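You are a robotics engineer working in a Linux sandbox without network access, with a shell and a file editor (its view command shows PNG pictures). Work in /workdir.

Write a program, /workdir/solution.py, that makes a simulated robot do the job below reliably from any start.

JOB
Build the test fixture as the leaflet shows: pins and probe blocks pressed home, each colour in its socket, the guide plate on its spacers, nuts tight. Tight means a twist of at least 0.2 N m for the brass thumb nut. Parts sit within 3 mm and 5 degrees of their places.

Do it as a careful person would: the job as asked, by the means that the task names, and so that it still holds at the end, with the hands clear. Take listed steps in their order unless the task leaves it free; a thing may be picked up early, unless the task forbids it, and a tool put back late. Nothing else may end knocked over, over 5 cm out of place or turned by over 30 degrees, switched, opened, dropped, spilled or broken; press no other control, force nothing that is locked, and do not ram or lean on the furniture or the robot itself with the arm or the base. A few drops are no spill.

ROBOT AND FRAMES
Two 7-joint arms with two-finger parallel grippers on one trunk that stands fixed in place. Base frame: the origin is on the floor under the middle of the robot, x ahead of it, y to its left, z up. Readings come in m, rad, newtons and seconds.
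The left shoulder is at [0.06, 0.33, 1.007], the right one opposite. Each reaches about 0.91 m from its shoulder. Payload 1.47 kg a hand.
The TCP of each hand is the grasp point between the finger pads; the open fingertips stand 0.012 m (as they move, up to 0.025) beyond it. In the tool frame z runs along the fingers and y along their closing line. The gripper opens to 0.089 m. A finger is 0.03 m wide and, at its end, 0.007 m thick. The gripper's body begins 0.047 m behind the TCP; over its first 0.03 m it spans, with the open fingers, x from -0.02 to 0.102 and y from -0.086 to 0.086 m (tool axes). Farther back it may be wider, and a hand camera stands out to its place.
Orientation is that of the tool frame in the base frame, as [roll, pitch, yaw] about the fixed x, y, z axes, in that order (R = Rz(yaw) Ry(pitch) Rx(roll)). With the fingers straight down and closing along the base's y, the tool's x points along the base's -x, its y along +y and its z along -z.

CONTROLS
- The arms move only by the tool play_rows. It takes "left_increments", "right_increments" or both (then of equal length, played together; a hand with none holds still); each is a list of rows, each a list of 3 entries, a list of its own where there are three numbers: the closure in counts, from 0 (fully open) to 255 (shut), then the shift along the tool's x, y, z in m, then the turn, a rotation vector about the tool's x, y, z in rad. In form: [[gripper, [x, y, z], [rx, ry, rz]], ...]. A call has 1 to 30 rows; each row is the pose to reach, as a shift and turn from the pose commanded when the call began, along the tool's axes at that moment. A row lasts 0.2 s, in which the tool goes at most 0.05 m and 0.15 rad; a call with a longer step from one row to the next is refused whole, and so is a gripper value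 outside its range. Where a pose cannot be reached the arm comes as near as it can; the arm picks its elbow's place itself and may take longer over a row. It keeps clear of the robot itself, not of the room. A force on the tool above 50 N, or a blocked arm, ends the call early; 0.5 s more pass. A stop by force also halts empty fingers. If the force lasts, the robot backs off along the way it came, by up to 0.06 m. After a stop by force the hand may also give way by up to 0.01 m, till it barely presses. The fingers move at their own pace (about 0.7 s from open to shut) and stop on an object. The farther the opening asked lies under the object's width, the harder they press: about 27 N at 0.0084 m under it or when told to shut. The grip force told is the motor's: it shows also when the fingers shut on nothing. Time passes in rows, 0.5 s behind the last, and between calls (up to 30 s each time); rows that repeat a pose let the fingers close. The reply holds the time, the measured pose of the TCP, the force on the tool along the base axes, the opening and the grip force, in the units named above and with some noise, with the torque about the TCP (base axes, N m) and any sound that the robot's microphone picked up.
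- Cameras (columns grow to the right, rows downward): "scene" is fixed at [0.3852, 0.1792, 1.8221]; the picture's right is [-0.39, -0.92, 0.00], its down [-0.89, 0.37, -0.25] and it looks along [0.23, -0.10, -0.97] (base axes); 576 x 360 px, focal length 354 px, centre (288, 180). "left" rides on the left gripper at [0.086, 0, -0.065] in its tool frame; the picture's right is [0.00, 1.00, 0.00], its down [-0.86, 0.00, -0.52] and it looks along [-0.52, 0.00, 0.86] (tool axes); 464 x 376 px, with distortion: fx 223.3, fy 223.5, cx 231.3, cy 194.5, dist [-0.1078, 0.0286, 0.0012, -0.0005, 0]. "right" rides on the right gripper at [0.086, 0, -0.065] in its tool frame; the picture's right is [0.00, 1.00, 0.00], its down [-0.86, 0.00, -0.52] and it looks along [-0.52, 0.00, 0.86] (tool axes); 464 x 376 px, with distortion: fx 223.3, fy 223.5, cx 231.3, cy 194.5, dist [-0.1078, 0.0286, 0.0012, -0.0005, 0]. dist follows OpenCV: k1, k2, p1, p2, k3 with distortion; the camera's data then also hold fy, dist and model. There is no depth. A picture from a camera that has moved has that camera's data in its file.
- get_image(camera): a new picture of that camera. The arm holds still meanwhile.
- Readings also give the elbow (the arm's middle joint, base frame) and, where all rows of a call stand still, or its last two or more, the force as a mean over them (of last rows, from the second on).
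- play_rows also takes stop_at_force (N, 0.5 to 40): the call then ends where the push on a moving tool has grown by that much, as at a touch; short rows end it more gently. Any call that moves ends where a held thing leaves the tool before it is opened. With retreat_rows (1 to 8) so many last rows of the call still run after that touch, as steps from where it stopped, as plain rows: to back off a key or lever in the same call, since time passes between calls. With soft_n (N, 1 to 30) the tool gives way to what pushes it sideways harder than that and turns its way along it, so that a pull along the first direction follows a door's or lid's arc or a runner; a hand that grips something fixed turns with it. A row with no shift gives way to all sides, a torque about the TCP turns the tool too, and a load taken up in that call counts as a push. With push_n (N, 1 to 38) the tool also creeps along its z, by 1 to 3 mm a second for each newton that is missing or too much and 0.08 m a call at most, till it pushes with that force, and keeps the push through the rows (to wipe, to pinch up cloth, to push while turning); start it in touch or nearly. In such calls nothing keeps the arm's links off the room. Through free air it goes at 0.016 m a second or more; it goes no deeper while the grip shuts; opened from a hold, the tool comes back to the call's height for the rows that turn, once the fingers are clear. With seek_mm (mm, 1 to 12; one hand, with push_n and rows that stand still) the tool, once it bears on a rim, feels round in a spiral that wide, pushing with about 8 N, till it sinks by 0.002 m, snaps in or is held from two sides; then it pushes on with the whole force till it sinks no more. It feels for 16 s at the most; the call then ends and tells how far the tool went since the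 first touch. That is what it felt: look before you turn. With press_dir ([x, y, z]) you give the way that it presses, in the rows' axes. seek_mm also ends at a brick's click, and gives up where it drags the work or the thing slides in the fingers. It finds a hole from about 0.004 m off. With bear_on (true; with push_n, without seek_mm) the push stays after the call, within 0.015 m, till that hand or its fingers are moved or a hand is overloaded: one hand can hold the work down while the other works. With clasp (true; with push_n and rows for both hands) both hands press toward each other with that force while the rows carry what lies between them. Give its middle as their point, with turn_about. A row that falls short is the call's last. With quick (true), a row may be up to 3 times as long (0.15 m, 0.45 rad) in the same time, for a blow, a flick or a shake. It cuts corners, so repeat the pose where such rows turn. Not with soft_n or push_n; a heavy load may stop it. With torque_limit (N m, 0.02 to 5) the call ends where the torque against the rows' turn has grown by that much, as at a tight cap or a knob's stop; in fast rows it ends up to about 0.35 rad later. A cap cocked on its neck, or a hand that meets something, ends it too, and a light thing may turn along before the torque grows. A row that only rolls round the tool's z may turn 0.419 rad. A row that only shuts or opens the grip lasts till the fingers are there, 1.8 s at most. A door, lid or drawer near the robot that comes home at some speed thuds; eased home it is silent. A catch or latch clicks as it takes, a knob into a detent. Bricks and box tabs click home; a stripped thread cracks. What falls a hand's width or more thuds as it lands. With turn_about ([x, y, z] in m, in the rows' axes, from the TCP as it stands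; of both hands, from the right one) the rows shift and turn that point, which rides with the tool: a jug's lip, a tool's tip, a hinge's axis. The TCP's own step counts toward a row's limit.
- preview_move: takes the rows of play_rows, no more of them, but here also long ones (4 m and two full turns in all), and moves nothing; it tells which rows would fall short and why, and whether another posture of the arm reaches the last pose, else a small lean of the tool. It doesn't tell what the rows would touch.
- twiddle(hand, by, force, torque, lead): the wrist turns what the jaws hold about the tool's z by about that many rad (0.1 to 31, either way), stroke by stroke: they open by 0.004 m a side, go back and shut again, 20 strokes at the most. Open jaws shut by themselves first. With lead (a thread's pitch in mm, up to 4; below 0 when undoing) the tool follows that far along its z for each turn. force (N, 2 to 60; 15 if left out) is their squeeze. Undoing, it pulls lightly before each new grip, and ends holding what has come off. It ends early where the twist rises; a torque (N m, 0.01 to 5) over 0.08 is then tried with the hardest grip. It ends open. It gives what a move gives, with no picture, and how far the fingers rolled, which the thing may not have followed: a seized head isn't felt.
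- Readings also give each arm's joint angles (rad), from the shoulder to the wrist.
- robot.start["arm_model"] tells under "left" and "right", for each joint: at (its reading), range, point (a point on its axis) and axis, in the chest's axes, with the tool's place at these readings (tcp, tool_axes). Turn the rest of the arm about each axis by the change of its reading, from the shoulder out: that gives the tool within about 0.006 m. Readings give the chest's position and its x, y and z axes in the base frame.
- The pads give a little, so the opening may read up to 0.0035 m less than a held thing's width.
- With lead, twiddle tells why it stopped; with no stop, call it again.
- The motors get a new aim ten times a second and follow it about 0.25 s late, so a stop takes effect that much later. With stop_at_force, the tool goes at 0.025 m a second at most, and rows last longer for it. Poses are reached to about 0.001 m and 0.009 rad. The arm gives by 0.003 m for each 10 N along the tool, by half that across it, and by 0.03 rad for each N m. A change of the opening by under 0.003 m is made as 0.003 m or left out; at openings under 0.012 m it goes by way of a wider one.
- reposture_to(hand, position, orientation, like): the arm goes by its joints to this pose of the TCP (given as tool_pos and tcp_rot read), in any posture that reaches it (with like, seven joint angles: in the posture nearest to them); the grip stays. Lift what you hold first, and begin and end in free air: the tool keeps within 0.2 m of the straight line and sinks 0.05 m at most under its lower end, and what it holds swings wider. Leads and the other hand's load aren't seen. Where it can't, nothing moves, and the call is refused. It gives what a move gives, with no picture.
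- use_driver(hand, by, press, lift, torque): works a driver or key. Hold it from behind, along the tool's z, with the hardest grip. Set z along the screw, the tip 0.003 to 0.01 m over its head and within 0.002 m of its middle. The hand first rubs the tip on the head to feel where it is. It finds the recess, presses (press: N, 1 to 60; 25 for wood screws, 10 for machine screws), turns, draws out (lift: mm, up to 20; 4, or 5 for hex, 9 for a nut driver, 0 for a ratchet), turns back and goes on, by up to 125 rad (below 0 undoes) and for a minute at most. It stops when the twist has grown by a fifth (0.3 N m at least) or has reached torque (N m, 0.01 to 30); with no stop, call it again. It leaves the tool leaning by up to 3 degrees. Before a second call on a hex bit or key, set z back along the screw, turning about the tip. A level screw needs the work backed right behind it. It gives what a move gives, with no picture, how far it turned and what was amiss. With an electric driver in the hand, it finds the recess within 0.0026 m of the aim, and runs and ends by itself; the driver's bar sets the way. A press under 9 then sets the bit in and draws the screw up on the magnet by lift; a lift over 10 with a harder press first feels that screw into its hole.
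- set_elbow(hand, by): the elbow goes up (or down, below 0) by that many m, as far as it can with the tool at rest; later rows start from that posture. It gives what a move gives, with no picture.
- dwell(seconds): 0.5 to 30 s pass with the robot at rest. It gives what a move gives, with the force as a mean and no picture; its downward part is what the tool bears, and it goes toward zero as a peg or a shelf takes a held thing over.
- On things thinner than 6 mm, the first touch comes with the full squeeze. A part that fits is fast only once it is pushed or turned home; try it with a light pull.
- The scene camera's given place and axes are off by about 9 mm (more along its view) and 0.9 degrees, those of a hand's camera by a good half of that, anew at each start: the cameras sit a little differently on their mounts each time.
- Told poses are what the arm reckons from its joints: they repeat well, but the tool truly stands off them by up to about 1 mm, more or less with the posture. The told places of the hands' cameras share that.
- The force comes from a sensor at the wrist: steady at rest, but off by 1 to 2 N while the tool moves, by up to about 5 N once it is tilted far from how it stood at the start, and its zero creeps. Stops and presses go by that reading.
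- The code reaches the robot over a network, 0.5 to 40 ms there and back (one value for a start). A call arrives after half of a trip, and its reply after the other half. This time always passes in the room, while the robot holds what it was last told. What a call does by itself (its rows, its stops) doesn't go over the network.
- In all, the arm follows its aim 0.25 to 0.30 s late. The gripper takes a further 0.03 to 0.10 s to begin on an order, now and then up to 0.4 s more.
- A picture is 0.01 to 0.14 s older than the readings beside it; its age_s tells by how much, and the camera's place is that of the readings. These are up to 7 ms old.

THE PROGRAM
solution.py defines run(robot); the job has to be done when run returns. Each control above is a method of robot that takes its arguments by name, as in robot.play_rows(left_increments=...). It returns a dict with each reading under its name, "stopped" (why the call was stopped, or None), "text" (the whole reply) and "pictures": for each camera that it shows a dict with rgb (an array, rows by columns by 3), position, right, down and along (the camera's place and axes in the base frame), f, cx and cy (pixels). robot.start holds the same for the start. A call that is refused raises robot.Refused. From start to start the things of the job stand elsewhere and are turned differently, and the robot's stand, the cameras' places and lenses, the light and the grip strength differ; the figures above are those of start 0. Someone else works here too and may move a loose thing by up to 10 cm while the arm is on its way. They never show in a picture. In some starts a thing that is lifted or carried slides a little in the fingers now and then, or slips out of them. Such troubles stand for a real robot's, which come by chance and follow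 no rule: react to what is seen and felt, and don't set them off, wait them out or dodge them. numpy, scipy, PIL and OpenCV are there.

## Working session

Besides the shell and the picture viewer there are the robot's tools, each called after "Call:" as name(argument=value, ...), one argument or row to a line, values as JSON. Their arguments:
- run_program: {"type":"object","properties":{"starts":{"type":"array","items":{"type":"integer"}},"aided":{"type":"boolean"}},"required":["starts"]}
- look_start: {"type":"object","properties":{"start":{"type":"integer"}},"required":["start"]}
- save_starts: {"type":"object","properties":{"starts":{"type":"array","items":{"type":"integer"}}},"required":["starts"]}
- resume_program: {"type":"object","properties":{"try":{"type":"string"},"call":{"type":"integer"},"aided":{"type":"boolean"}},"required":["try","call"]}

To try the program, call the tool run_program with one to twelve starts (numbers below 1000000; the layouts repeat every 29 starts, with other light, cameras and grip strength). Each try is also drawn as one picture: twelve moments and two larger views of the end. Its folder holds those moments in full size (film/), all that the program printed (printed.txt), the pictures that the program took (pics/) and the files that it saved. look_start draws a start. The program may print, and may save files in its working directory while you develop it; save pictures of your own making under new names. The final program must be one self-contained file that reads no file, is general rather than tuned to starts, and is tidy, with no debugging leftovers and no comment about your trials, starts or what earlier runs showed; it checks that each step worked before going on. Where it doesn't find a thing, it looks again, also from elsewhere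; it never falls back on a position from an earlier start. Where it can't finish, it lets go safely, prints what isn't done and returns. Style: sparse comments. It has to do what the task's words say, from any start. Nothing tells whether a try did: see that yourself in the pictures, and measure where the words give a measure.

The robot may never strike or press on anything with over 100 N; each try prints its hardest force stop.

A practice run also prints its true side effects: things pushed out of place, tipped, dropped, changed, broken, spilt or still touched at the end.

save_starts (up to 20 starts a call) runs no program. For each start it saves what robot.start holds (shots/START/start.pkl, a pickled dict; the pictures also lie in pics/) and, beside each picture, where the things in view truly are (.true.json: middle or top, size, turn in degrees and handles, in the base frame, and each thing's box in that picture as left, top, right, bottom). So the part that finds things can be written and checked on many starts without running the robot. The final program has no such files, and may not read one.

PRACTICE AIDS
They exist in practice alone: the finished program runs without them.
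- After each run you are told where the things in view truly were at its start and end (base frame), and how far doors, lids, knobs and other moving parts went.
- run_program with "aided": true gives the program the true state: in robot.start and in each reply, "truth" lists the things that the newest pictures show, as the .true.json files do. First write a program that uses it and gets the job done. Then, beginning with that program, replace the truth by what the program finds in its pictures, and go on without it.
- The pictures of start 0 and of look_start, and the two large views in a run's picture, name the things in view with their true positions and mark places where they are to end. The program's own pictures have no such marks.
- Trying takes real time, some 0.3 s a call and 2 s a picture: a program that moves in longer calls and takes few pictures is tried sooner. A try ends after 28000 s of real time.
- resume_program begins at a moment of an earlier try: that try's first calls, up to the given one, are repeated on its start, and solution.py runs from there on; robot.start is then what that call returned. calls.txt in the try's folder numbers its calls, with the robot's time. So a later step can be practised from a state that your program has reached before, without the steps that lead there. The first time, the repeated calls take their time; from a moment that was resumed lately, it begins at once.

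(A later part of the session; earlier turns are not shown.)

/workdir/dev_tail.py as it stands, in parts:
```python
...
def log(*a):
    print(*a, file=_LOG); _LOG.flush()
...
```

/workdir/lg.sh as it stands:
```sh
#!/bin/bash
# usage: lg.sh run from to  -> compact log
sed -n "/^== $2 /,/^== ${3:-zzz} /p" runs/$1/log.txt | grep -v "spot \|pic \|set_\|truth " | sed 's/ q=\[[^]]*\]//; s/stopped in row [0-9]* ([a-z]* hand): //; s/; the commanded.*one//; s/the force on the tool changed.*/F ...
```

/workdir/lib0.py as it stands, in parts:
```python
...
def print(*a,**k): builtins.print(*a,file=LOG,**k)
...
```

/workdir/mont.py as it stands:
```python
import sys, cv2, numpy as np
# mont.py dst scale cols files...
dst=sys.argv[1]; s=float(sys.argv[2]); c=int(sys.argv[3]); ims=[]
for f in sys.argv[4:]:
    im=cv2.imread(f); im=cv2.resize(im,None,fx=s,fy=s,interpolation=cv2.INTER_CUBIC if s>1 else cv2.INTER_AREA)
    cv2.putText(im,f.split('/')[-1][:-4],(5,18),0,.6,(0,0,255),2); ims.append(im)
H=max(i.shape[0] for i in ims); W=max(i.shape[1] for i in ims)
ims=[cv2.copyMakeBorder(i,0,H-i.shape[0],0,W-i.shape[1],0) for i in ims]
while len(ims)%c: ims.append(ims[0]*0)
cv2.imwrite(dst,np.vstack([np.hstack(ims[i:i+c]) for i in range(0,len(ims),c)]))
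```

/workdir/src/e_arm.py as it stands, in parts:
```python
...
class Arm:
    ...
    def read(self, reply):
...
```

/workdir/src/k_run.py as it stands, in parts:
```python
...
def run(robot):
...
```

View /workdir/runs/032_start15/film.png

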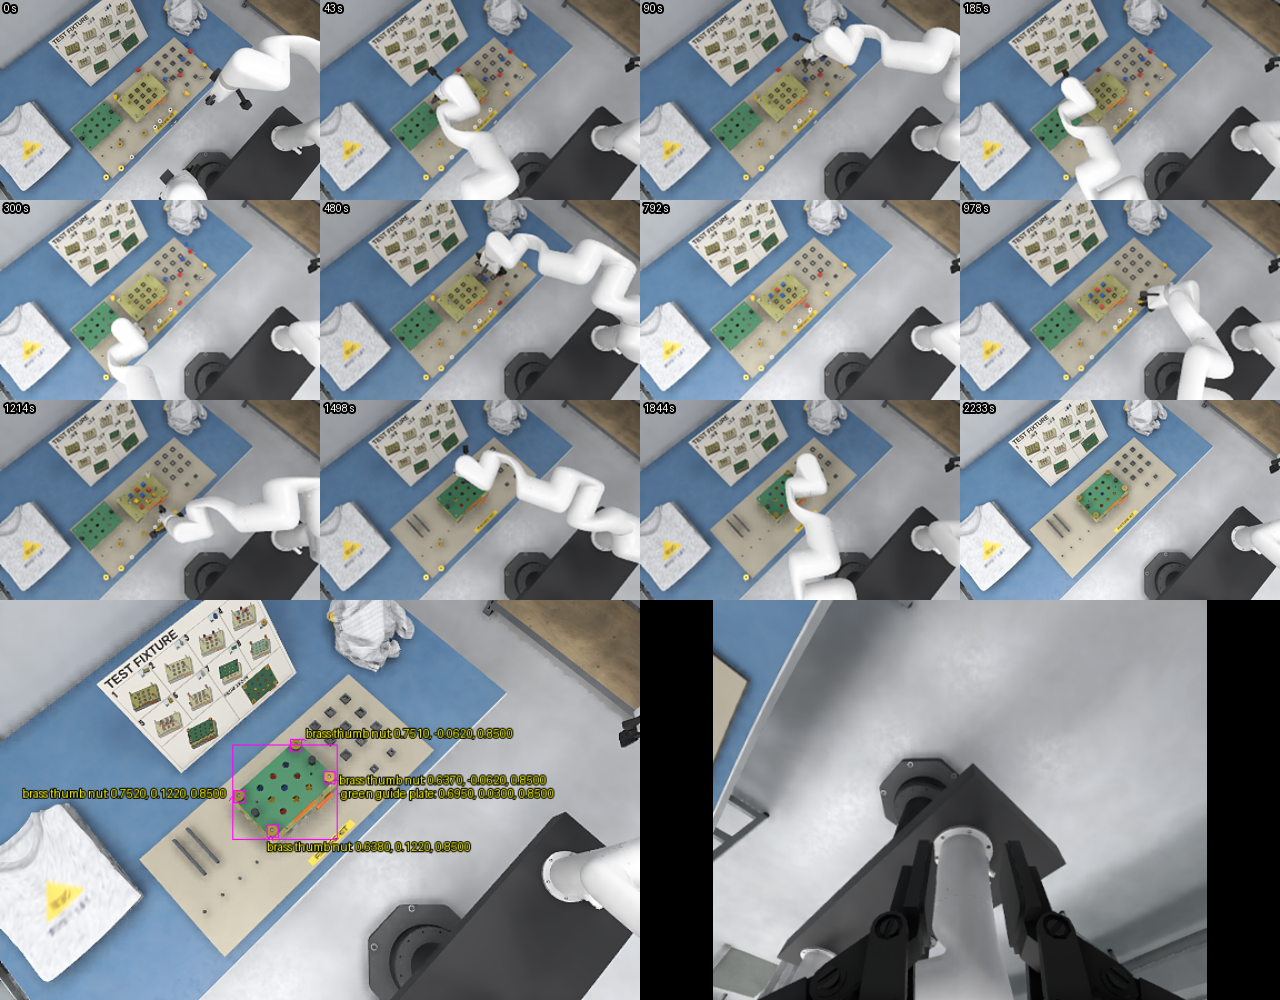

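```bash
cd /workdir && cat runs/032_start0/log.txt | grep -v "spot \|pic \|set_\|^  #" | cut -c1-330 | head -60
```

```text
   acquaint left [0.6945 0.0302 0.8053] [0.71, 0.7, 0.73, 0.73]
   acquaint right [0.6958 0.0296 0.8035] [0.73, 0.77, 0.79, 0.77]
   plate [ 55.2 255.8 -33.6] [-0.005  0.003  3.141] 0.84 7157
   seen [('blue block', [-62.0, -263.0, -37.0], 0.46), ('nut', [-129.0, 384.0, -46.0], 0.6), ('spacer', [-68.0, 390.0, -38.0], 0.75), ('yellow block', [116.0, -322.0, -37.0], 0.49), ('yellow block', [-152.0, -13.0, -38.0], 0.38), ('nut', [160.0, 281.0, -45.0], 0.79), ('red block', [56.0, -362.0, -36.0], 0.38), ('blue block', [-1
   ahead yellow block [   4. -148.  -36.] 4.0
   seen [('yellow block', [4.0, -148.0, -37.0], 0.46), ('pin', [-3.0, -177.0, -39.0], 0.34)]
>> plan yellow block [   4. -148.  -37.] rR3.8[a-90 x8 d-1t]
      truth confirm [ 1.  -0.2 -1.2] tilt 90 vs 90
   confirm yellow block [ 0.1 -0.2  0.2] [ 0.6  2.4 -0.2] 0.63
   approach off [-0.2 -0.  -0.4]
      truth hand [ 1.  -0.1 -0.9] tilt 90 vs 90
   in hand [-0.1 -0.6 -0. ] [-0.7  0.4  0. ] 0.49
   fixture [ 1.   0.5 -0.1] [ 0.   -0.   -0.34] 0.67 513
   lowered -0.0 [ 0.4 -0.4]
      truth confirm [ 1.1  0.1 -1.1] tilt 90 vs 90
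   confirm yellow block [ 0.3 -0.1 -0. ] [ 0.5  1.5 -1.5] 0.61
   ahead red block [121.  68. -36.] 100.0
   seen [('red block', [122.0, 68.0, -37.0], 0.42)]
>> plan red block [122.  68. -37.] lR6.5[a110 x-4 d-2t]
      truth confirm [ 0.5 -0.7 -1.6] tilt 90 vs 90
   confirm red block [-0.2  0.3 -0.5] [-1.2 -0.1 -1.2] 0.43
   approach off [-0.3  0.4 -0.4]
      truth hand [ 0.2 -0.8 -0.7] tilt 90 vs 90
   in hand [-0.3  0.5  0. ] [ 0.  -0.9 -1.4] 0.37
   fixture [-1.3 -0.7 -0.1] [ 0.  -0.  -0.5] 0.66 621
   lowered 0.1 [1.2 1.2]
      truth confirm [ 1.7 -0.7 -1.1] tilt 90 vs 90
   confirm red block [ 1.2  0.7 -0.2] [-2.  -0.2  0.4] 0.44
   ahead spacer [-66. 150. -30.] 0.0
== 0 call 123 t=197 real=440
   seen [('pin', [-2.0, -176.0, -38.0], 0.29)]
>> plan pin [  -2. -176.  -38.] lG8.0skew30[a50 x8 d3]
      truth confirm [-0.5 -0.6 -2.2] tilt 90 vs 87
   confirm pin [-0.5 -0.9 -0.1] [-0.8 -2.3  1.6] 0.35
   approach off [-0.   0.3 -0. ]
   seen [('pin', [-76.0, -212.0, -39.0], 0.21), ('pin', [-16.0, -152.0, -40.0], 0.35)]
   seen [('pin', [-16.0, -153.0, -39.0], 0.25)]
>> plan pin [ -16. -153.  -39.] lG2.7[a50 x8 d3]
      truth confirm [-0.5  0.4 -2. ] tilt 90 vs 84
   confirm pin [-1.2 -1.   0.3] [ 0.2 -0.7 -0.8] 0.29
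   approach off [-0.8 -0.1 -0.1]
      truth hand [ 0.8 -0.5 -2.8] tilt 6 vs 0
   in hand [ 0.2 -0.1  0.8] [ 0.4 -0.7  0.2] 0.7
   fixture [-0.1  0.1 -0. ] [ 0.   -0.   -0.06] 0.71 3971
   lowered 5.8 [ 0.4 -0.4]
   pressed 2.6 [ 0.2 -1.1]
      truth hand [ 0.6 -1.4 -2. ] tilt 4 vs 0
   in hand [-0.2 -0.3  0.7] [-0.7  1.5  0.2] 0.7
   pin off [ 1.1 -0.4  3.5] 2
   revised 10.3 [ 0.5839 -0.2848  0.7719]
      truth hand [ 0.1 -2.4 -1.5] tilt 95 vs 90
   in hand [ 0.  -1.   0.2] [0.4 0.1 2. ] 0.19
   fixture [0. 0. 0.] [ 0.   -0.   -0.01] 0.0 0
   lowered -3.9 [ 0.2 -0.3]
      truth confirm [-0.3 -1.1 -4.9] tilt 82 vs 90
   confirm pin [-0.2  4.5 -0.2] [-0.3  0.  -4.8] 0.37
>> plan pin [-111. -311.  -33.] lG2.1[a50 x8 d4]
      truth confirm [-0.2 -5.6 -4.9] tilt 82 vs 90
   confirm pin [ 0.4  5.4 -0.3] [-0.4  0.  -3.4] 0.29
   seen [('pin', [-111.0, -317.0, -38.0], 0.37), ('blue block', [-145.0, -283.0, -37.0], 0.51)]
```

```bash
cd /workdir && grep -n "pin off" runs/032_start0/log.txt; awk '/>> plan pin \[ -90/,0' runs/032_start0/log.txt | grep -v "spot " | sed 's/ q=\[[^]]*\]//' | cut -c1-200 | head -70
```

```text
277:   pin off [ 1.1 -0.4  3.5] 2
340:   pin off [-0.5  0.2  1.1] 2
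590:   pin off [0.4 0.5 1.2] 0
>> plan pin [ -90. -176.  -39.] rS6.2[a90 x-12 d2]
  #373 t=532 r play 3 p=[0.6039, -0.1591, 0.8316] op=0.026 F=[0.2, -0.8, -0.3]  
  #374 t=533 r play 1 p=[0.6039, -0.1589, 0.8318] op=0.026 F=[0.1, -0.8, -0.2]  
  #375 pic right
      truth confirm [ 1.2 -0.8 -1.1] tilt 90 vs 90
   confirm pin [0.2 0.1 0.5] [-1.   0.1 -1.3] 0.54
  #376 t=534 r play 2 p=[0.604, -0.1587, 0.8191] op=0.026 F=[0.0, -0.7, -0.1]  
  #377 t=536 r play 2 stop_at_force=5 p=[0.6041, -0.1587, 0.7866] op=0.026 F=[0.1, -0.6, 0.0]  
   approach off [-0.4  0.1 -0.4]
  #378 t=537 r play 1 p=[0.604, -0.1587, 0.7867] op=0.014 F=[0.2, -0.6, 0.0]  
  #379 t=538 r play 2 p=[0.6039, -0.1582, 0.8117] op=0.014 F=[0.0, -0.7, -0.7]  
  #380 t=544 r play 29 p=[0.6756, -0.0617, 0.8553] op=0.014 F=[-0.4, 3.3, 2.8]  
  #381 t=546 r set_ by=0.3 p=[0.6757, -0.0631, 0.8551] op=0.014 F=[-0.6, 3.5, 2.2]  
  #382 t=547 r play 1 p=[0.6756, -0.0628, 0.8546] op=0.014 F=[-0.4, 3.4, 2.4]  
  #383 pic right
      truth hand [ 0.8 -1.1 -1.2] tilt 1 vs 0
   in hand [0.2 0.  0. ] [-1.5  0.2 -0.7] 0.63
   fixture [-0.3  0.6 -0. ] [ 0.   -0.    0.09] 0.7 2108
  #384 t=548 r play 2 p=[0.6754, -0.0615, 0.8483] op=0.014 F=[-0.4, 3.4, 2.6]  
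  #385 t=549 r play 2 stop_at_force=4 p=[0.6749, -0.0614, 0.8413] op=0.014 F=[-0.5, 3.5, 2.7] stopped in row 2 (right hand): the force on the tool changed by as much as was asked; the commanded pose n
   lowered 2.0 [-0.5  0.4]
  #386 t=550 r play 2 p=[0.6751, -0.0614, 0.8405] op=0.014 F=[-3.5, 2.1, 6.6]  
  #387 t=551 r play 2 p=[0.6751, -0.0614, 0.8404] op=0.014 F=[-2.0, 3.5, 5.6]  
  #388 t=552 r play 1 p=[0.675, -0.0615, 0.8404] op=0.014 F=[-1.1, 3.7, 3.9]  
   pressed 1.1 [-0.4  0.3]
  #389 t=553 r play 1 p=[0.675, -0.0615, 0.8404] op=0.014 F=[-0.8, 3.7, 3.4]  
  #390 pic right
      truth hand [ 1.2 -1.1 -0.5] tilt 1 vs 0
   in hand [-0.   0.  -0.1] [ 0.2 -0.  -0.1] 0.65
   pin off [0.4 0.5 1.2] 0
  #391 t=554 r play 1 p=[0.6751, -0.0617, 0.8402] op=0.0221 F=[-0.5, 3.4, 2.8]  
  #392 t=555 r play 3 p=[0.6747, -0.0619, 0.8853] op=0.0221 F=[-0.4, 3.4, 2.6]  
  #393 t=556 r play 1 p=[0.6748, -0.0618, 0.8851] op=0.0221 F=[-0.3, 3.3, 2.8]  
  #394 pic right
      truth confirm [ 0.8 -0.8  1.7] tilt 1 vs 0
   confirm pin [-0.2  2.1 -0.1] [ 0.7 -0.5 -0. ] 0.47
  #395 t=559 r play 12 p=[0.6792, -0.0885, 0.8747] op=0.0888 F=[0.0, -0.2, 0.3]  
  #396 t=560 r play 1 p=[0.6792, -0.0885, 0.8748] op=0.0888 F=[0.0, 0.0, 0.2]  
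  #397 pic right
  #398 t=562 r play 11 p=[0.6494, -0.1016, 0.8389] op=0.0888 F=[0.5, 1.3, 1.7]  
  #399 t=563 r play 1 p=[0.6493, -0.1016, 0.8388] op=0.0888 F=[0.0, 1.4, 1.8]  
  #400 pic right
   seen [('pin', [-20.0, -69.0, 25.0], 0.37)]
>> plan pin [-20. -69.  25.] rG0.3[a20 x4 d7]
  #401 t=574 r play 18 p=[0.6689, -0.0327, 0.8897] op=0.0263 F=[-0.2, -0.9, -0.6]  
  #402 t=575 r set_ by=0.3 p=[0.6692, -0.0327, 0.8897] op=0.0263 F=[-0.2, -1.1, -0.7]  
  #403 t=576 r play 1 p=[0.6695, -0.0324, 0.8893] op=0.0263 F=[-0.1, -0.7, -0.6]  
  #404 pic right
   confirm pin [ 2.4 -3.  -0.2] [ 2.3  3.3 -0. ] -0.0
  #405 t=577 r play 3 p=[0.6694, -0.0323, 0.9343] op=0.0263 F=[-0.1, -0.8, -0.6]  
  #406 t=579 r play 5 p=[0.6495, -0.0083, 0.8849] op=0.0888 F=[0.0, -0.8, -0.4]  
  #407 t=580 r play 1 p=[0.6495, -0.0085, 0.8844] op=0.0888 F=[0.0, -0.7, -0.3]  
  #408 pic right
  #409 t=582 r play 6 p=[0.6385, 0.008, 0.8624] op=0.0888 F=[-0.5, -0.9, -0.7]  
  #410 t=582 r play 1 p=[0.6381, 0.008, 0.8618] op=0.0888 F=[-0.7, -1.0, -0.7]  
  #411 pic right
   seen []
  #412 t=588 r play 17 p=[0.2312, -0.5013, 1.054] op=0.0888 F=[0.4, -0.5, 0.2]  
  #413 t=590 r set_ by=0.3 p=[0.2312, -0.5015, 1.0543] op=0.0888 F=[0.3, -0.6, 0.2]  
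  #414 t=591 r play 1 p=[0.2322, -0.5023, 1.0543] op=0.0888 F=[0.4, -0.5, 0.2]  
  #415 t=591 r play 1 p=[0.2321, -0.5023, 1.0543] op=0.0888 F=[0.3, -0.6, 0.3]  
  #416 t=592 r play 1 p=[0.2305, -0.5004, 1.0554] op=0.0888 F=[0.3, -0.6, 0.3]  
  #417 t=596 l play 15 p=[0.7433, 0.4308, 0.8381] op=0.0888 F=[-0.2, 0.3, -0.3]  
  #418 t=596 l play 1 p=[0.743, 0.4309, 0.8377] op=0.0888 F=[-0.2, 0.3, -0.1]  
  #419 t=597 l play 1 p=[0.7417, 0.4302, 0.8358] op=0.0888 F=[-0.2, 0.2, 0.1]  
  #420 t=598 l play 1 p=[0.7417, 0.4303, 0.8358] op=0.0888 F=[-0.3, 0.2, -0.2]  
  #421 pic left
  #422 t=600 l play 8 p=[0.7379, 0.4307, 0.8334] op=0.0888 F=[0.0, 0.0, -0.1]  
  #423 t=601 l play 1 p=[0.7379, 0.4306, 0.8334] op=0.0888 F=[-0.2, 0.2, 0.0]  
  #424 pic left
```

```bash
cd /workdir && sed -n 322,352p runs/032_start0/log.txt | sed 's/ q=\[[^]]*\]//' | cut -c1-200; ls runs/032_start0/pics | wc -l; ls runs/032_start0/pics | tail -40 | head -20; cat dv.py | head -60
```

```text
   approach off [-0.5 -0.1 -0.1]
  #212 t=321 l play 1 p=[0.5847, -0.2798, 0.7889] op=0.014 F=[0.0, 0.2, 0.4]  
  #213 t=322 l play 2 p=[0.5852, -0.2799, 0.8144] op=0.014 F=[0.1, 0.3, 0.3]  
  #214 t=328 l play 28 p=[0.7097, 0.1202, 0.8533] op=0.014 F=[0.0, 0.0, -0.1]  
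  #215 t=329 l play 1 p=[0.7095, 0.1203, 0.8534] op=0.014 F=[0.0, 0.1, -0.1]  
  #216 t=330 l play 1 p=[0.7088, 0.12, 0.855] op=0.014 F=[-0.4, 0.3, -0.4]  
  #217 t=330 l play 1 p=[0.7087, 0.1197, 0.8551] op=0.014 F=[0.2, 0.4, -0.1]  
  #218 pic left
      truth hand [ 0.1 -0.  -0.3] tilt 1 vs 0
   in hand [-0.2 -0.1  0.2] [-3.5  0.6 -0.4] 0.51
   fixture [-0.1 -0.1  0.2] [ 0.    0.   -0.06] 0.58 3089
  #219 t=332 l play 2 p=[0.7093, 0.1205, 0.8468] op=0.014 F=[-0.1, 0.4, 0.0]  
  #220 t=333 l play 2 stop_at_force=4 p=[0.7093, 0.1209, 0.8391] op=0.014 F=[0.0, 0.1, 0.2] stopped in row 2 (left hand): the force on the tool changed by as much as was asked; the commanded pose now 
   lowered 1.3 [-0.   0.4]
  #221 t=334 l play 1 p=[0.7093, 0.1209, 0.8392] op=0.014 F=[-0.1, 0.3, 0.4]  
  #222 pic left
      truth hand [ 0.6  0.5 -0.8] tilt 3 vs 0
   in hand [ 0.1  0.1 -0.3] [-1.4  0.5 -0.9] 0.52
   pin off [-0.5  0.2  1.1] 2
  #223 t=335 l play 1 p=[0.7093, 0.1209, 0.8391] op=0.0221 F=[-0.2, 0.4, 0.2]  
  #224 t=336 l play 3 p=[0.7092, 0.1211, 0.8841] op=0.0221 F=[-0.2, 0.3, 0.2]  
  #225 t=336 l play 1 p=[0.7094, 0.1209, 0.884] op=0.0221 F=[-0.1, 0.4, 0.1]  
  #226 pic left
   confirm pin [ 2.5  2.5 -0.2] [-3.  -3.4 -0. ] 0.01
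  #227 t=339 l play 10 p=[0.6944, 0.0733, 0.8976] op=0.0888 F=[-0.2, 0.5, -0.1]  
  #228 t=340 l play 1 p=[0.6943, 0.0733, 0.8977] op=0.0888 F=[0.0, 0.6, 0.0]  
  #229 pic left
  #230 t=342 l play 7 p=[0.672, 0.0517, 0.8714] op=0.0888 F=[-0.1, 0.8, -0.1]  
  #231 t=343 l set_ by=0.3 p=[0.6719, 0.0515, 0.8716] op=0.0888 F=[-0.1, 1.0, -0.4]  
  #232 t=344 l play 1 p=[0.672, 0.0518, 0.8712] op=0.0888 F=[-0.4, 0.9, -0.1]  
  #233 pic left
206
398_right.json
398_right.png
406_right.json
406_right.png
412_right.json
412_right.png
415_right.json
415_right.png
423_right.json
423_right.png
431_right.json
431_right.png
435_right.json
435_right.png
438_right.json
438_right.png
441_right.json
441_right.png
445_right.json
445_right.png
import json,glob,os,pickle,time
for _f in sorted(glob.glob('/workdir/src/[a-z]_*.py')): exec(compile(open(_f).read(),_f,'exec'))
CAM=frame(np.array([0,1.,0]),unit(np.array([-.5164,0,.8564])),np.array([.086,0,-.065]))
def loadpic(p):
    c=json.load(open(p+'.json')); c['rgb']=cv2.imread(p+'.png')[:,:,::-1].copy(); return c
def draw(view,linesets,s=3,crop=None):
    im=cv2.resize(np.clip(view.rgb,0,255).astype(np.uint8)[:,:,::-1],None,fx=s,fy=s,interpolation=cv2.INTER_CUBIC)
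    for k,lines in enumerate(linesets):
        if not len(lines): continue
        e=(view.project(lines.mean(1))+.5+.5j)*s-.5-.5j
        for a in e: cv2.circle(im,(int(a.real*16),int(a.imag*16)),12,[(255,0,255),(0,0,255),(0,255,0),(255,255,0)][k%4],-1,cv2.LINE_AA,4)
    if crop is not None:
        x0,y0,x1,y1=[int(c*s) for c in crop]; P=int(400*s); im=cv2.copyMakeBorder(im,P,P,P,P,0)[y0+P:y1+P,x0+P:x1+P]
    return im
def tile(ims,cols,dst):
    H=max(i.shape[0] for i in ims); W=max(i.shape[1] for i in ims)
    ims=[cv2.copyMakeBorder(i,0,H-i.shape[0],0,W-i.shape[1],0) for i in ims]
    while len(ims)%cols: ims.append(ims[0]*0)
    cv2.imwrite(dst,np.vstack([np.hstack(ims[i:i+cols]) for i in range(0,len(ims),cols)]))
np.set_printoptions(precision=2,suppress=True,linewidth=200)
def unpack(d):
    pic=dict(rgb=d['rgb'],f=d['focal'][0],fy=d['focal'][1],cx=d['centre'].real+.5,cy=d['centre'].imag+.5,dist=d['dist'])
    v=View(pic,d['carrier'],d['mount'],d['fingers'] and Shape(d['fingers'],50)); v.truth=d.get('truth'); v.arm=d.get('arm'); return v
def load_survey(p):
    d=pickle.load(open(p,'rb')); return unpack(d['wide']),[unpack(v) for v in d['views']],d['kit'],d['start']
def truth_of(wide,views):
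    out=[]
    for t in [t for v in [wide]+views for t in (v.truth or [])]:
        if not any(o['name']==t['name'] and np.linalg.norm(np.subtract(o['centre'],t['centre']))<.004 for o in out): out.append(t)
    return out
def dataset(n):
    d=pickle.load(open(f'/workdir/data/{n}.pkl','rb')); return unpack(d['wide']),[unpack(v) for v in d['views']],d['kit'],d['truth'],d['start']
def runviews(run,arm,k=None):
    out=[]
    for p in sorted(glob.glob(f'/workdir/{run}/pics/*_{arm}.json'))[1:][:k]:
        c=loadpic(p[:-5]); out.append(View(c,camera_pose(c)@inverse(CAM),CAM,Shape(finger_prisms(STROKE)+HOUSING[:1],50)))
    return out
def true_kit(n):
    t=[t for t in json.load(open(f'/workdir/shots/{n%29}/pics/000_scene.true.json'))['things'] if 'plate' in t['name']][0]
    return motion(np.r_[np.array(t['centre'][:2])-[.055,.2563],.804])
def log(*a): pass
def keep(*a): pass
def snapshot(*a): pass
class FakeRobot:
    def __init__(s):
        s.start=pickle.load(open('/workdir/shots/0/start.pkl','rb')); s.Refused=RuntimeError
import pickle as _pickle, zlib as _zlib
_t=open('/workdir/dev_tail.py').read(); exec(_t[_t.index('def restore'):])
def kept(path):
    f = open(path, 'rb')
    while True:
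        try: yield pickle.load(f)
        except EOFError: return
```

```bash
cd /workdir && ls runs/032_start0/pics/*.png | sed 's/.*\///' | tr '\n' ' '; P=runs/032_start0/pics; python3 mont.py v/a.png 1 3 $P/222_left.png $P/226_left.png $P/229_left.png $P/394_right.png $P/398_right.png $P/406_right.png 2>&1 | tail -1
```

```text
000_left.png 000_right.png 000_scene.png 007_scene.png 011_left.png 016_left.png 021_left.png 026_left.png 030_left.png 033_left.png 037_left.png 040_left.png 044_left.png 047_left.png 053_right.png 058_right.png 061_right.png 065_right.png 069_right.png 072_right.png 076_right.png 079_right.png 083_right.png 086_right.png 090_right.png 093_right.png 098_right.png 106_right.png 112_right.png 123_left.png 127_left.png 131_left.png 140_left.png 146_left.png 152_left.png 155_left.png 159_left.png 169_left.png 172_left.png 175_left.png 179_left.png 183_left.png 192_left.png 212_left.png 219_left.png 225_left.png 228_left.png 232_left.png 236_left.png 240_left.png 250_left.png 254_left.png 258_left.png 261_left.png 265_left.png 270_left.png 274_left.png 277_left.png 280_left.png 283_left.png 287_left.png 294_left.png 300_left.png 303_left.png 306_left.png 310_left.png 313_left.png 316_left.png 323_left.png 330_left.png 333_left.png 336_left.png 339_left.png 347_left.png 350_left.png 354_left.png 362_left.png 368_left.png 371_left.png 378_left.png 381_left.png 386_left.png 390_left.png 398_right.png 406_right.png 412_right.png 415_right.png 423_right.png 431_right.png 435_right.png 438_right.png 441_right.png 445_right.png 450_right.png 453_right.png 463_left.png 466_left.png 475_right.png 478_right.png 481_right.png 484_right.png 487_right.png 490_right.png 
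```

```bash
cd /workdir && cat > pic.py <<'EOF'
import sys,re,glob,subprocess
run,scale,cols,*calls=sys.argv[1:]
ns=[int(m) for m in re.findall(r'#(\d+) pic',open(f'runs/{run}/log.txt').read())]
fs=sorted((f for f in glob.glob(f'runs/{run}/pics/*.png') if not f.split('/')[-1].startswith('000')),key=lambda f:int(f.split('/')[-1].split('_')[0]))
print(len(ns),len(fs))
sel=[fs[len(fs)-len(ns)+ns.index(int(c))] for c in calls]; print(sel)
subprocess.run(['python3','mont.py','v/a.png',scale,cols]+sel)
EOF
python3 pic.py 032_start0 1 3 222 226 229 404 408 411; head -5 runs/032_start0/calls.txt; tail -3 runs/032_start0/calls.txt
```

```text
100 100
['runs/032_start0/pics/254_left.png', 'runs/032_start0/pics/258_left.png', 'runs/032_start0/pics/261_left.png', 'runs/032_start0/pics/445_right.png', 'runs/032_start0/pics/450_right.png', 'runs/032_start0/pics/453_right.png']
1 6.6 s play_rows
2 7.4 s play_rows
3 14.0 s play_rows
4 14.7 s play_rows
5 14.8 s get_image
445 629.5 s play_rows
446 630.2 s play_rows
447 630.2 s get_image
```

View /workdir/v/a.png

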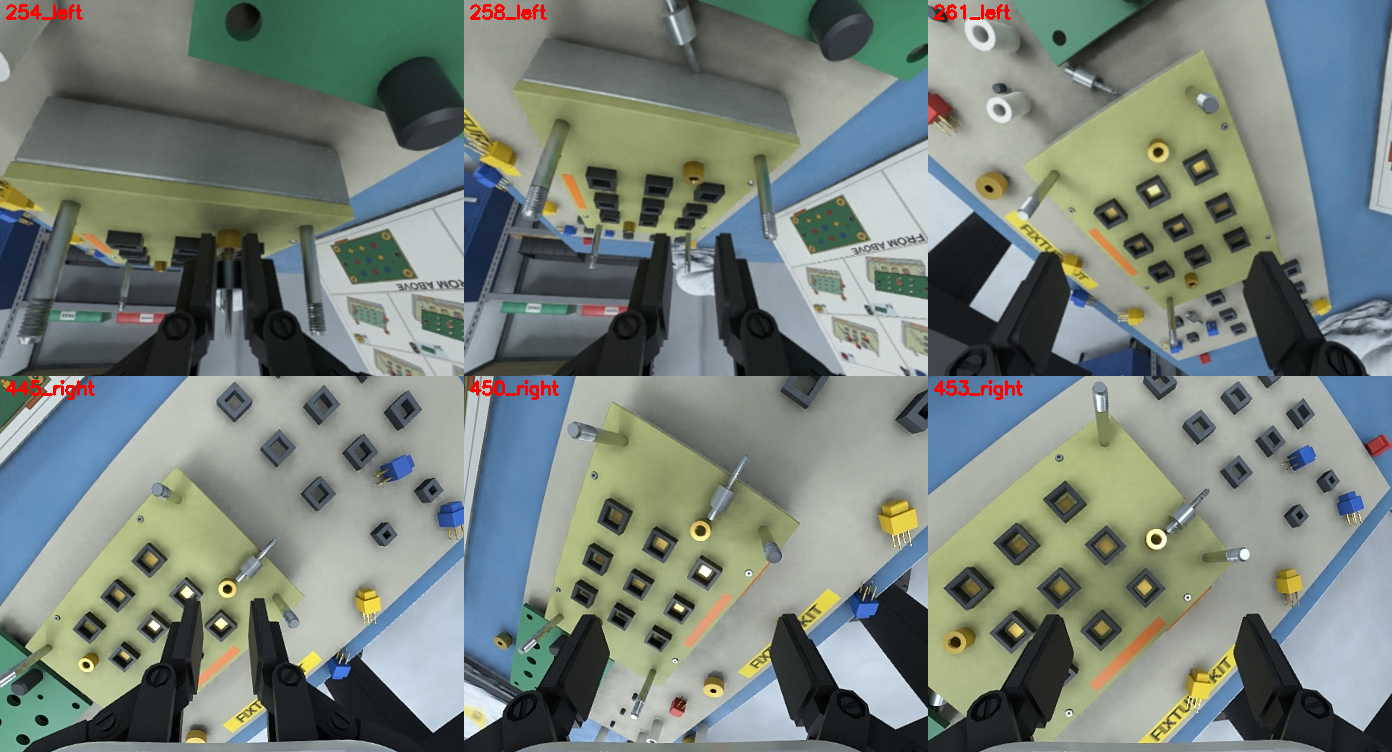

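```bash
cd /workdir && for s in 15 21 18 17 23; do echo "#### $s"; W=130 ./lg.sh 032_start$s 0 2 | grep -v "fixture \|in hand\|approach off"; done
```

```text
#### 15
== 0 call 147 t=244 real=496
   seen [('pin', [-199.0, -28.0, -47.0], 0.35)]
>> plan pin [-199.  -28.  -47.] rR12.6END[a90 x8 d4]
   confirm pin [-2.1  0.1  0.4] [0.4 0.  0.2] 0.38
   lowered 2.3 [ 0.9 -0.3]
   confirm pin [ 0.8 -0.   0.1] [ 0.3 -1.5 -1.7] 0.24
>> plan pin [-150.  165.  -39.] lG2.6[a80 x-4 d3]
   confirm pin [ 0.7 -0.2  0.3] [ 0.  -0.1 -1.3] 0.56
   seen [('nut', [-90.0, 238.0, -38.0], 0.61), ('nut', [-132.0, 120.0, -37.0], 0.72), ('spacer', [-151.0, 62.0, -30.0], 0.53), ('s
   seen [('pin', [-84.0, 100.0, -39.0], 0.3), ('nut', [-131.0, 118.0, -33.0], 0.39)]
>> plan pin [-84. 100. -39.] rR14.9END[a90 x-12 d2]
   confirm pin [0.3 0.2 0.2] [ 0.8 -0.2 -2.9] 0.38
   lowered 0.4 [0.4 0.7]
   confirm pin [-1.   1.3 -0.5] [-0.2  0.1  0.8] 0.33
>> plan pin [-151.  166.  -39.] lG3.1[a80 x-4 d3]
   confirm pin [ 0.7 -1.4  0.8] [-0.6  0.4  0.4] 0.49
   lowered 0.2 [ 0.1 -0.4]
   pin off [-0.4  0.   0.3] 0
   confirm pin [-0.4 -0.9  0.2] [-1.  -1.1 -0. ] 0.44
   shoulder -0.9 1
== 1 call 257 t=408 real=767
   seen [('pin', [-133.0, -292.0, -39.0], 0.44)]
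>> plan pin [-133. -292.  -39.] rR7.1[a90 x8 d4]
   confirm pin [0.3 0.3 0.6] [-0.1  0.1  0.7] 0.4
   lowered -0.5 [-0.5 -0.3]
   confirm pin [-0.2  0.6  0.5] [-0.1  0.1  0.4] 0.44
>> plan pin [ -71. -174.  -39.] rG2.0[a80 x-4 d3]
   confirm pin [-0.1  0.6  0.6] [-0.1  0.  -0.4] 0.47
   lowered 0.7 [0.1 0.8]
   pin off [-0.8  0.2  1.3] 2
   confirm pin [0.4 1.1 0.1] [ 2.4  1.4 -0. ] 0.35
   shoulder 0.3 1
== 2 call 317 t=478 real=903
#### 21
== 0 call 98 t=169 real=380
   seen [('pin', [-72.0, -247.0, -39.0], 0.31)]
>> plan pin [ -72. -247.  -39.] rS4.1[a80 x-4 d3]
   confirm pin [1.1 0.5 0.4] [ 0.2 -0.3 -0.8] 0.5
   lowered 2.2 [-0.   0.3]
   pressed 1.3 [0.1 0.4]
   pin off [-0.4  0.1  1.6] 2
   confirm pin [-0.4  1.6  0.2] [-0.4 -0.3  0. ] 0.32
   seen [('pin', [-20.0, -69.0, 25.0], 0.36)]
>> plan pin [-20. -69.  25.] rG0.1[a15 x0 d9]
   confirm pin [-0.3 -0.3  0.6] [-1.2 -0.1  0. ] 0.37
   lowered 1.2 [-0.4  0.3]
   pin off [-0.2  0.3  1.4] 1
   confirm pin [ 4.3  4.  -0. ] [-2.4  4.   0. ] 0.01
   seen [('pin', [6.0, 89.0, 7.0], 0.31)]
>> plan pin [ 6. 89.  7.] lG3.6[a80 x-4 d3t]
   confirm pin [-0.3  0.7  0.1] [ 0.7  0.3 -0.5] 0.49
   lowered 1.8 [-0.1  0.5]
   pressed 1.2 [0.1 0.3]
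   pin off [ 0.3 -0.2  1. ] 2
   confirm pin [-0.1  7.8 -0.1] [ 3.3 -1.5 -0. ] 0.14
   seen [('pin', [18.0, 92.0, 9.0], 0.27)]
>> plan pin [18. 92.  9.] lG2.3[a-50 x-8 d3]
   confirm pin [ 0.4  0.1 -0.1] [ 0.1 -0.1 -0.3] 0.37
   lowered 2.0 [ 0.2 -0.5]
   pressed 1.0 [ 0.1 -0.2]
   pin off [0.3 0.1 1.3] 2
   confirm pin [-3.1  0.9 -0.4] [-0.7  0.2  0. ] 0.08
   seen [('pin', [12.0, 88.0, 10.0], 0.51)]
>> plan pin [12. 88. 10.] lR7.7[a60 x8 d4]
   confirm pin [0.1 4.6 0. ] [0.2 0.2 0.6] 0.52
   seen [('pin', [12.0, 88.0, 9.0], 0.49)]
>> plan pin [12. 88.  9.] lR8.3[a-50 x-12 d6]
   confirm pin [ 0.3  0.1 -0.4] [0.8 0.3 1.3] 0.41
   lowered -3.6 [-0.9 -0.4]
   confirm pin [ 0.4 -0.4  0.2] [-0.5  2.8 -2.2] 0.29
>> plan pin [ -70. -215.  -33.] lG2.0[a80 x-4 d6]
   confirm pin [-3.9  0.6  0.2] [-0.1  0.6  3.1] 0.31
   lowered 7.5 [-0.3 -0.8]
   pressed 7.3 [-0.8 -1.9]
   pin off [ 1.6 -0.7  8.1] 0
   revised 6.7 [0.495  0.1358 0.7912]
   lowered -4.2 [0.5 1. ]
   confirm pin [ 3.4 -2.2 -0.2] [0.9 0.  2.9] 0.13
   seen [('pin', [-149.0, 108.0, -39.0], 0.33), ('spacer', [-148.0, 67.0, -30.0], 0.72)]
>> plan pin [-149.  108.  -39.] lG5.5[a90 x-12 d4]
   confirm pin [0.3 0.1 0.2] [-2.1  0.  -0.6] 0.54
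   lowered 3.0 [-0.4 -0.1]
   pressed 1.2 [-0.1 -0.2]
   pin off [-0.2 -0.1  1.1] 0
   confirm pin [-1.   2.2 -0. ] [ 1.9 -1.2 -0. ] 0.15
   shoulder -7.9 0
   seen [('pin', [42.0, 105.0, 7.0], 0.25)]
>> plan pin [ 42. 105.   7.] lG2.6[a80 x-8 d3]
   confirm pin [1.2 1.2 0.1] [0.7 0.4 1.8] 0.47
   lowered 3.5 [-0.1  0.1]
   pressed 1.0 [0.1 0.2]
   pin off [ 0.2 -0.1  1.1] 1
   confirm pin [ 0.3 -0.5  0.3] [-2.7  0.8  0. ] 0.43
   shoulder -0.4 1
== 1 call 373 t=523 real=1031
   seen [('pin', [-202.0, -152.0, -47.0], 0.4)]
>> plan pin [-202. -152.  -47.] lR6.7[a-90 x-4 d4t]
   confirm pin [ 0.2 -0.2  0.2] [ 0.6 -0.3  0.8] 0.51
   lowered 0.2 [0.6 0.9]
   confirm pin [-0.2  1.3  0.1] [ 0.2 -0.2  1.4] 0.48
>> plan pin [ -90. -174.  -39.] rG2.7[a80 x-4 d3]
   confirm pin [0.6 0.1 0.5] [-0.1  0.1 -1. ] 0.48
   lowered 0.5 [-0.3  0.8]
   pin off [-0.9 -0.3  0.7] 2
   confirm pin [-1.3  1.7 -0.1] [ 0.4 -1.1 -0. ] 0.34
   shoulder -0.4 1
== 2 call 434 t=596 real=1149
#### 18
== 0 call 102 t=175 real=400
   seen [('spacer', [-167.0, 32.0, -29.0], 0.52), ('pin', [-169.0, -3.0, -39.0], 0.33)]
>> plan pin [-169.   -3.  -39.] lG2.5[a80 x-4 d3]
   confirm pin [-0.5 -0.2  0.3] [-0.4  0.1 -0.6] 0.5
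   lowered 3.7 [0.  0.2]
   pressed 1.2 [-0.3  0.1]
   pin off [-0.1 -0.3  1. ] 1
   confirm pin [-0.1 -1.4  0.4] [-1.1  0.4 -0. ] 0.49
   shoulder -0.5 1
== 1 call 160 t=250 real=540
   seen [('blue block', [-199.0, -214.0, -45.0], 0.57)]
   seen [('pin', [-193.0, -295.0, -46.0], 0.43)]
>> plan pin [-193. -295.  -46.] lRAKE15.9[a-77 x-16 d-5t]
   confirm pin [1.5 0.7 0. ] [-0.3 -0.3 -2.2] 0.5
   seen [('pin', [-198.0, -299.0, -47.0], 0.5)]
>> plan pin [-198. -299.  -47.] rG11.9skew30[a90 x-12 d4]
   confirm pin [-0.3 -0.4  0. ] [0.  0.  1.3] 0.34
   lowered 1.1 [0.1 0.4]
   pin off [-0.4  0.1  1.4] 1
   confirm pin [0.2 1.4 0.2] [1.4 0.9 0. ] 0.41
   shoulder -0.7 1
== 2 call 223 t=336 real=703
#### 17
== 0 call 87 t=126 real=358
   seen [('nut', [-151.0, -49.0, -38.0], 0.66)]
   seen [('pin', [148.0, -280.0, -41.0], 0.35)]
>> plan pin [ 148. -280.  -41.] rR7.4[a100 x-4 d2]
   confirm pin [ 0.3 -0.1  0.4] [0.1 1.4 0.5] 0.34
   revised 7.2 [0.4147 0.2153 0.7644]
   lowered -1.3 [-0.2  0.5]
   confirm pin [1.2 2.7 0.1] [ 0.  -1.8  0. ] 0.42
>> plan pin [-129.  188.  -39.] lG3.2[a80 x-4 d3]
   confirm pin [ 0.1 -0.8  0.4] [-0.   0.5  0.6] 0.59
   lowered 2.3 [ 0.2 -0.6]
   pressed 1.0 [ 0.3 -0.6]
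   pin off [0.6 0.4 1.2] 1
   confirm pin [ 0.6  1.5 -0.5] [1.1 0.7 0. ] 0.13
   seen [('pin', [17.0, 87.0, 10.0], 0.34)]
>> plan pin [17. 87. 10.] lG2.5[a-50 x-8 d4]
   confirm pin [ 0.4 -0.2 -0.2] [-0.9 -0.1  0.2] 0.35
   lowered 2.6 [-0.1 -0.5]
   pressed 1.1 [ 0.  -0.3]
   pin off [ 0.4 -0.1  1.3] 1
   confirm pin [-3.7  2.7 -0.4] [ 0.2 -1.4 -0. ] 0.1
   seen [('pin', [19.0, 88.0, 10.0], 0.39)]
>> plan pin [19. 88. 10.] lR8.1[a60 x8 d4]
   confirm pin [-0.7  0.8  0.2] [-0.3 -0.1 -0.3] 0.55
   lowered -3.9 [ 0.2 -0.9]
   confirm pin [ 1.2  5.1 -0.1] [-0.4 -4.4  5. ] 0.18
>> plan pin [-149. -150.  -29.] lG1.7[a60 x-4 d4]
   confirm pin [ 2.4  1.9 -0.7] [-0.  -0.2  1.7] 0.08
   seen [('pin', [-148.0, -155.0, -39.0], 0.33), ('blue block', [-171.0, -103.0, -37.0], 0.41), ('red block', [-110.0, -168.0, -37
>> plan pin [-148. -155.  -39.] lR8.2[a-90 x-4 d4]
   confirm pin [-0.5 -0.2  0.2] [-0.1 -0.4 -1.1] 0.31
   lowered 0.0 [0.7 0.1]
   confirm pin [ 0.9 -0.6  0.1] [ 0.  -0.   1.1] 0.41
>> plan pin [-130.  184.  -39.] lG3.9[a80 x-4 d3]
   confirm pin [0.6 0.4 0.5] [ 0.  -0.   0.4] 0.51
   lowered 1.4 [ 0.2 -0.3]
   pin off [0.2 0.2 1.4] 0
   confirm pin [-0.  -1.1  0.3] [ 1.2 -1.5 -0. ] 0.43
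   shoulder -0.2 1
== 1 call 254 t=372 real=783
   seen []
   seen []
   seen [('red block', [13.0, -347.0, -36.0], 0.45)]
   seen [('yellow block', [-117.0, -303.0, -37.0], 0.6)]
   seen [('nut', [-194.0, 163.0, -45.0], 0.67), ('pin', [-210.0, 115.0, -47.0], 0.22)]
>> plan pin [-210.  115.  -47.] rG6.0[a90 x-12 d2t]
   confirm pin [ 2.2  0.9 -0.1] [ 0.7  0.9 -6.4] 0.06
   seen [('nut', [-194.0, 164.0, -43.0], 0.64), ('nut', [-172.0, 87.0, -37.0], 0.6)]
   seen [('yellow block', [1.0, -188.0, -37.0], 0.37)]
   seen [('yellow block', [-69.0, -349.0, -36.0], 0.51)]
   seen [('blue block', [114.0, -106.0, -37.0], 0.49)]
   seen [('spacer', [-112.0, 18.0, -29.0], 0.86)]
   seen [('blue block', [70.0, -263.0, -37.0], 0.43)]
   seen [('spacer', [-176.0, 282.0, -29.0], 0.78)]
   seen [('spacer', [-2.0, 386.0, -37.0], 0.77)]
   seen [('red block', [105.0, 95.0, -37.0], 0.49)]
   seen [('nut', [-173.0, 388.0, -45.0], 0.73)]
   seen [('nut', [-150.0, -48.0, -37.0], 0.59), ('spacer', [-113.0, 19.0, -29.0], 0.78), ('nut', [-162.0, -7.0, -34.0], 0.38)]
   seen [('spacer', [-201.0, 336.0, -45.0], 0.61)]
   seen [('nut', [-172.0, 86.0, -36.0], 0.65)]
   seen [('nut', [-151.0, -49.0, -37.0], 0.61), ('pin', [-204.0, -40.0, -46.0], 0.47), ('pin', [-209.0, -21.0, -48.0], 0.21)]
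   seen [('pin', [-203.0, -39.0, -46.0], 0.37), ('yellow block', [-162.0, 10.0, -36.0], 0.26), ('red block', [13.0, -347.0, -36.0]
   seen [('nut', [-151.0, -50.0, -38.0], 0.58), ('pin', [-204.0, -39.0, -46.0], 0.21)]
>> plan pin [-204.  -39.  -46.] rG3.4[a-50 x-8 d3]
   confirm pin [ 0.2  0.4 -0.1] [-0.3  0.3  2.4] 0.36
   lowered 1.7 [-0.4  0.3]
   pressed 1.1 [-0.4  0.1]
   pin off [0.1 0.5 1.1] 1
   confirm pin [ 3.5  2.5 -0.6] [1.4 0.1 0. ] 0.06
   seen [('pin', [-41.0, -103.0, 8.0], 0.28)]
>> plan pin [ -41. -103.    8.] rG3.7[a80 x-8 d3t]
   confirm pin [-0.2 -0.7  0.6] [0.2 0.1 1.5] 0.52
   lowered 1.6 [-0.2 -0. ]
   pressed 1.2 [-0.2 -0.1]
   pin off [ 0.1 -0.5  1.3] 0
   confirm pin [-0.7  1.4  0.1] [1.2 0.3 0. ] 0.37
   shoulder 0.0 1
== 2 call 513 t=764 real=1510
#### 23
== 0 call 165 t=235 real=509
   seen [('pin', [129.0, -5.0, -39.0], 0.37)]
>> plan pin [129.  -5. -39.] rR9.0[a-70 x-12 d4]
   confirm pin [-0.3  0.1  0.1] [-1.5  1.5 -1.3] 0.4
   lowered -0.2 [ 0.4 -0.3]
   confirm pin [1.2 0.4 0.4] [-1.2 -0.3 -0.2] 0.45
>> plan pin [-108.  186.  -39.] rS4.8[a90 x-4 d4]
   confirm pin [-0.4 -1.1  0.6] [-1.2 -0.3  2.8] 0.52
   lowered 3.1 [-0.1  0.8]
   pressed 0.7 [-0.3  0.5]
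   pin off [-0.5 -0.2  0.8] 1
   confirm pin [-0.4  1.8  0.2] [ 1.4  0.3 -0. ] 0.38
   seen [('pin', [-21.0, -70.0, 26.0], 0.4)]
>> plan pin [-21. -70.  26.] rG0.0[a5 x0 d9]
   confirm pin [ 0.3 -0.2 -0.1] [-1.8  0.1 -0. ] 0.52
   lowered 2.9 [ 0.2 -0.4]
   pressed 1.1 [-0.1 -0.4]
   pin off [ 0.3 -0.1  1.1] 1
   confirm pin [0.4 0.1 0.1] [-0.  -2.6 -0. ] 0.15
   seen [('pin', [34.0, 80.0, 11.0], 0.34)]
>> plan pin [34. 80. 11.] lRAKE21.6[a104 x-16 d-6t]
   confirm pin [0.3 0.4 0.1] [-1.9  0.8 -3.6] 0.33
   seen [('pin', [39.0, 74.0, 7.0], 0.41)]
>> plan pin [39. 74.  7.] lRAKE19.1[a-76 x-11 d-6t]
   confirm pin [-0.2 -0.4  0.6] [ 1.2 -0.7 -1.1] 0.31
   seen [('pin', [36.0, 74.0, 9.0], 0.31)]
>> plan pin [36. 74.  9.] lRAKE18.6[a-90 x6 d-5t]
   confirm pin [-0.6  0.1 -0.1] [ 0.3 -0.1 -1.4] 0.39
   seen [('pin', [40.0, 69.0, 8.0], 0.37)]
>> plan pin [40. 69.  8.] lRAKE24.1[a90 x-0 d-5t]
   confirm pin [0.4 1.1 0.1] [-1.   0.3 -3.9] 0.35
   seen [('pin', [42.0, 68.0, 8.0], 0.4)]
>> plan pin [42. 68.  8.] lRAKE16.5[a-90 x20 d-5t]
   confirm pin [ 1.4 -1.2 -0.1] [ 1.2 -0.4  3.1] 0.39
   seen [('pin', [47.0, 74.0, 7.0], 0.34)]
>> plan pin [47. 74.  7.] lRAKE20.4[a-77 x-16 d-4t]
   confirm pin [ 0.6  0.3 -0. ] [ 1.6 -0.3 -0.2] 0.39
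   seen [('pin', [54.0, 72.0, 8.0], 0.35)]
>> plan pin [54. 72.  8.] lR14.0END[a90 x-12 d4]
   confirm pin [2.3 1.  0.3] [ 0.6  0.1 -1.9] 0.42
   lowered 1.9 [-0.3  0.4]
   confirm pin [1.9 2.7 0.2] [-0.9 -1.1  1.2] 0.39
>> plan pin [-108.  188.  -39.] lG4.1[a90 x-12 d4]
   confirm pin [-0.1 -0.7  0.6] [-0.6 -0.7 -0.4] 0.51
   lowered 2.8 [-0.   0.4]
   pressed 0.8 [-0.1  0.3]
   pin off [0.3 0.1 0.8] 0
   confirm pin [-0.7  2.5 -0.2] [ 2.6 -3.6 -0. ] 0.12
   seen [('pin', [22.0, 95.0, 8.0], 0.35)]
>> plan pin [22. 95.  8.] lG10.0skew30[a50 x8 d3]
   confirm pin [-0.8  2.2 -0.2] [ 0.8 -0.1  2.2] 0.47
   lowered 5.9 [ 0.4 -0.5]
   pressed 4.0 [-0.2 -0.2]
   pin off [-0.3  0.3  5.2] 0
   revised 29.0 [ 0.5739 -0.2363  0.7687]
   lowered -4.9 [0.1 0.6]
   confirm pin [-6.4  1.  -0.6] [ 0.1  0.6 -0.2] 0.27
>> plan pin [ -77. -214.  -33.] lG4.0[a50 x8 d3]
   confirm pin [-2.6 -0.   0.1] [0.2 2.  0.5] 0.35
   seen [('pin', [-67.0, -215.0, -39.0], 0.39)]
>> plan pin [ -67. -215.  -39.] rR8.3[a-90 x-0 d4]
   confirm pin [ 0.  -0.1  0.3] [-0.1 -0.8 -1.2] 0.45
   lowered -0.6 [0.1 0.1]
   confirm pin [1.2 0.7 0.2] [-0.1  0.2 -0.1] 0.41
>> plan pin [-108.  186.  -39.] lG3.5[a80 x-4 d3]
   confirm pin [-1.5 -0.4  0.7] [-0.   0.  -0.9] 0.52
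   lowered 0.9 [ 0.1 -0.3]
   pin off [ 0.3 -0.   1.1] 1
   confirm pin [ 0.3 -1.1  0.3] [-0.3 -1.3 -0. ] 0.46
   shoulder 0.7 1
== 1 call 504 t=680 real=1333
   seen [('pin', [131.0, -348.0, -38.0], 0.4), ('blue block', [151.0, -305.0, -41.0], 0.48)]
>> plan pin [ 131. -348.  -38.] rG3.7[a90 x-4 d5]
   confirm pin [0.2 0.5 0.4] [ 0.  -0.  -2.3] 0.52
   lowered 3.0 [-0.2  0.3]
   pressed 1.1 [0.3 0.2]
   pin off [-0.1  0.3  1.3] 0
   confirm pin [-0.4  1.9  0.2] [ 0.6 -1.7 -0. ] 0.39
   shoulder 0.0 1
== 2 call 557 t=747 real=1465
```

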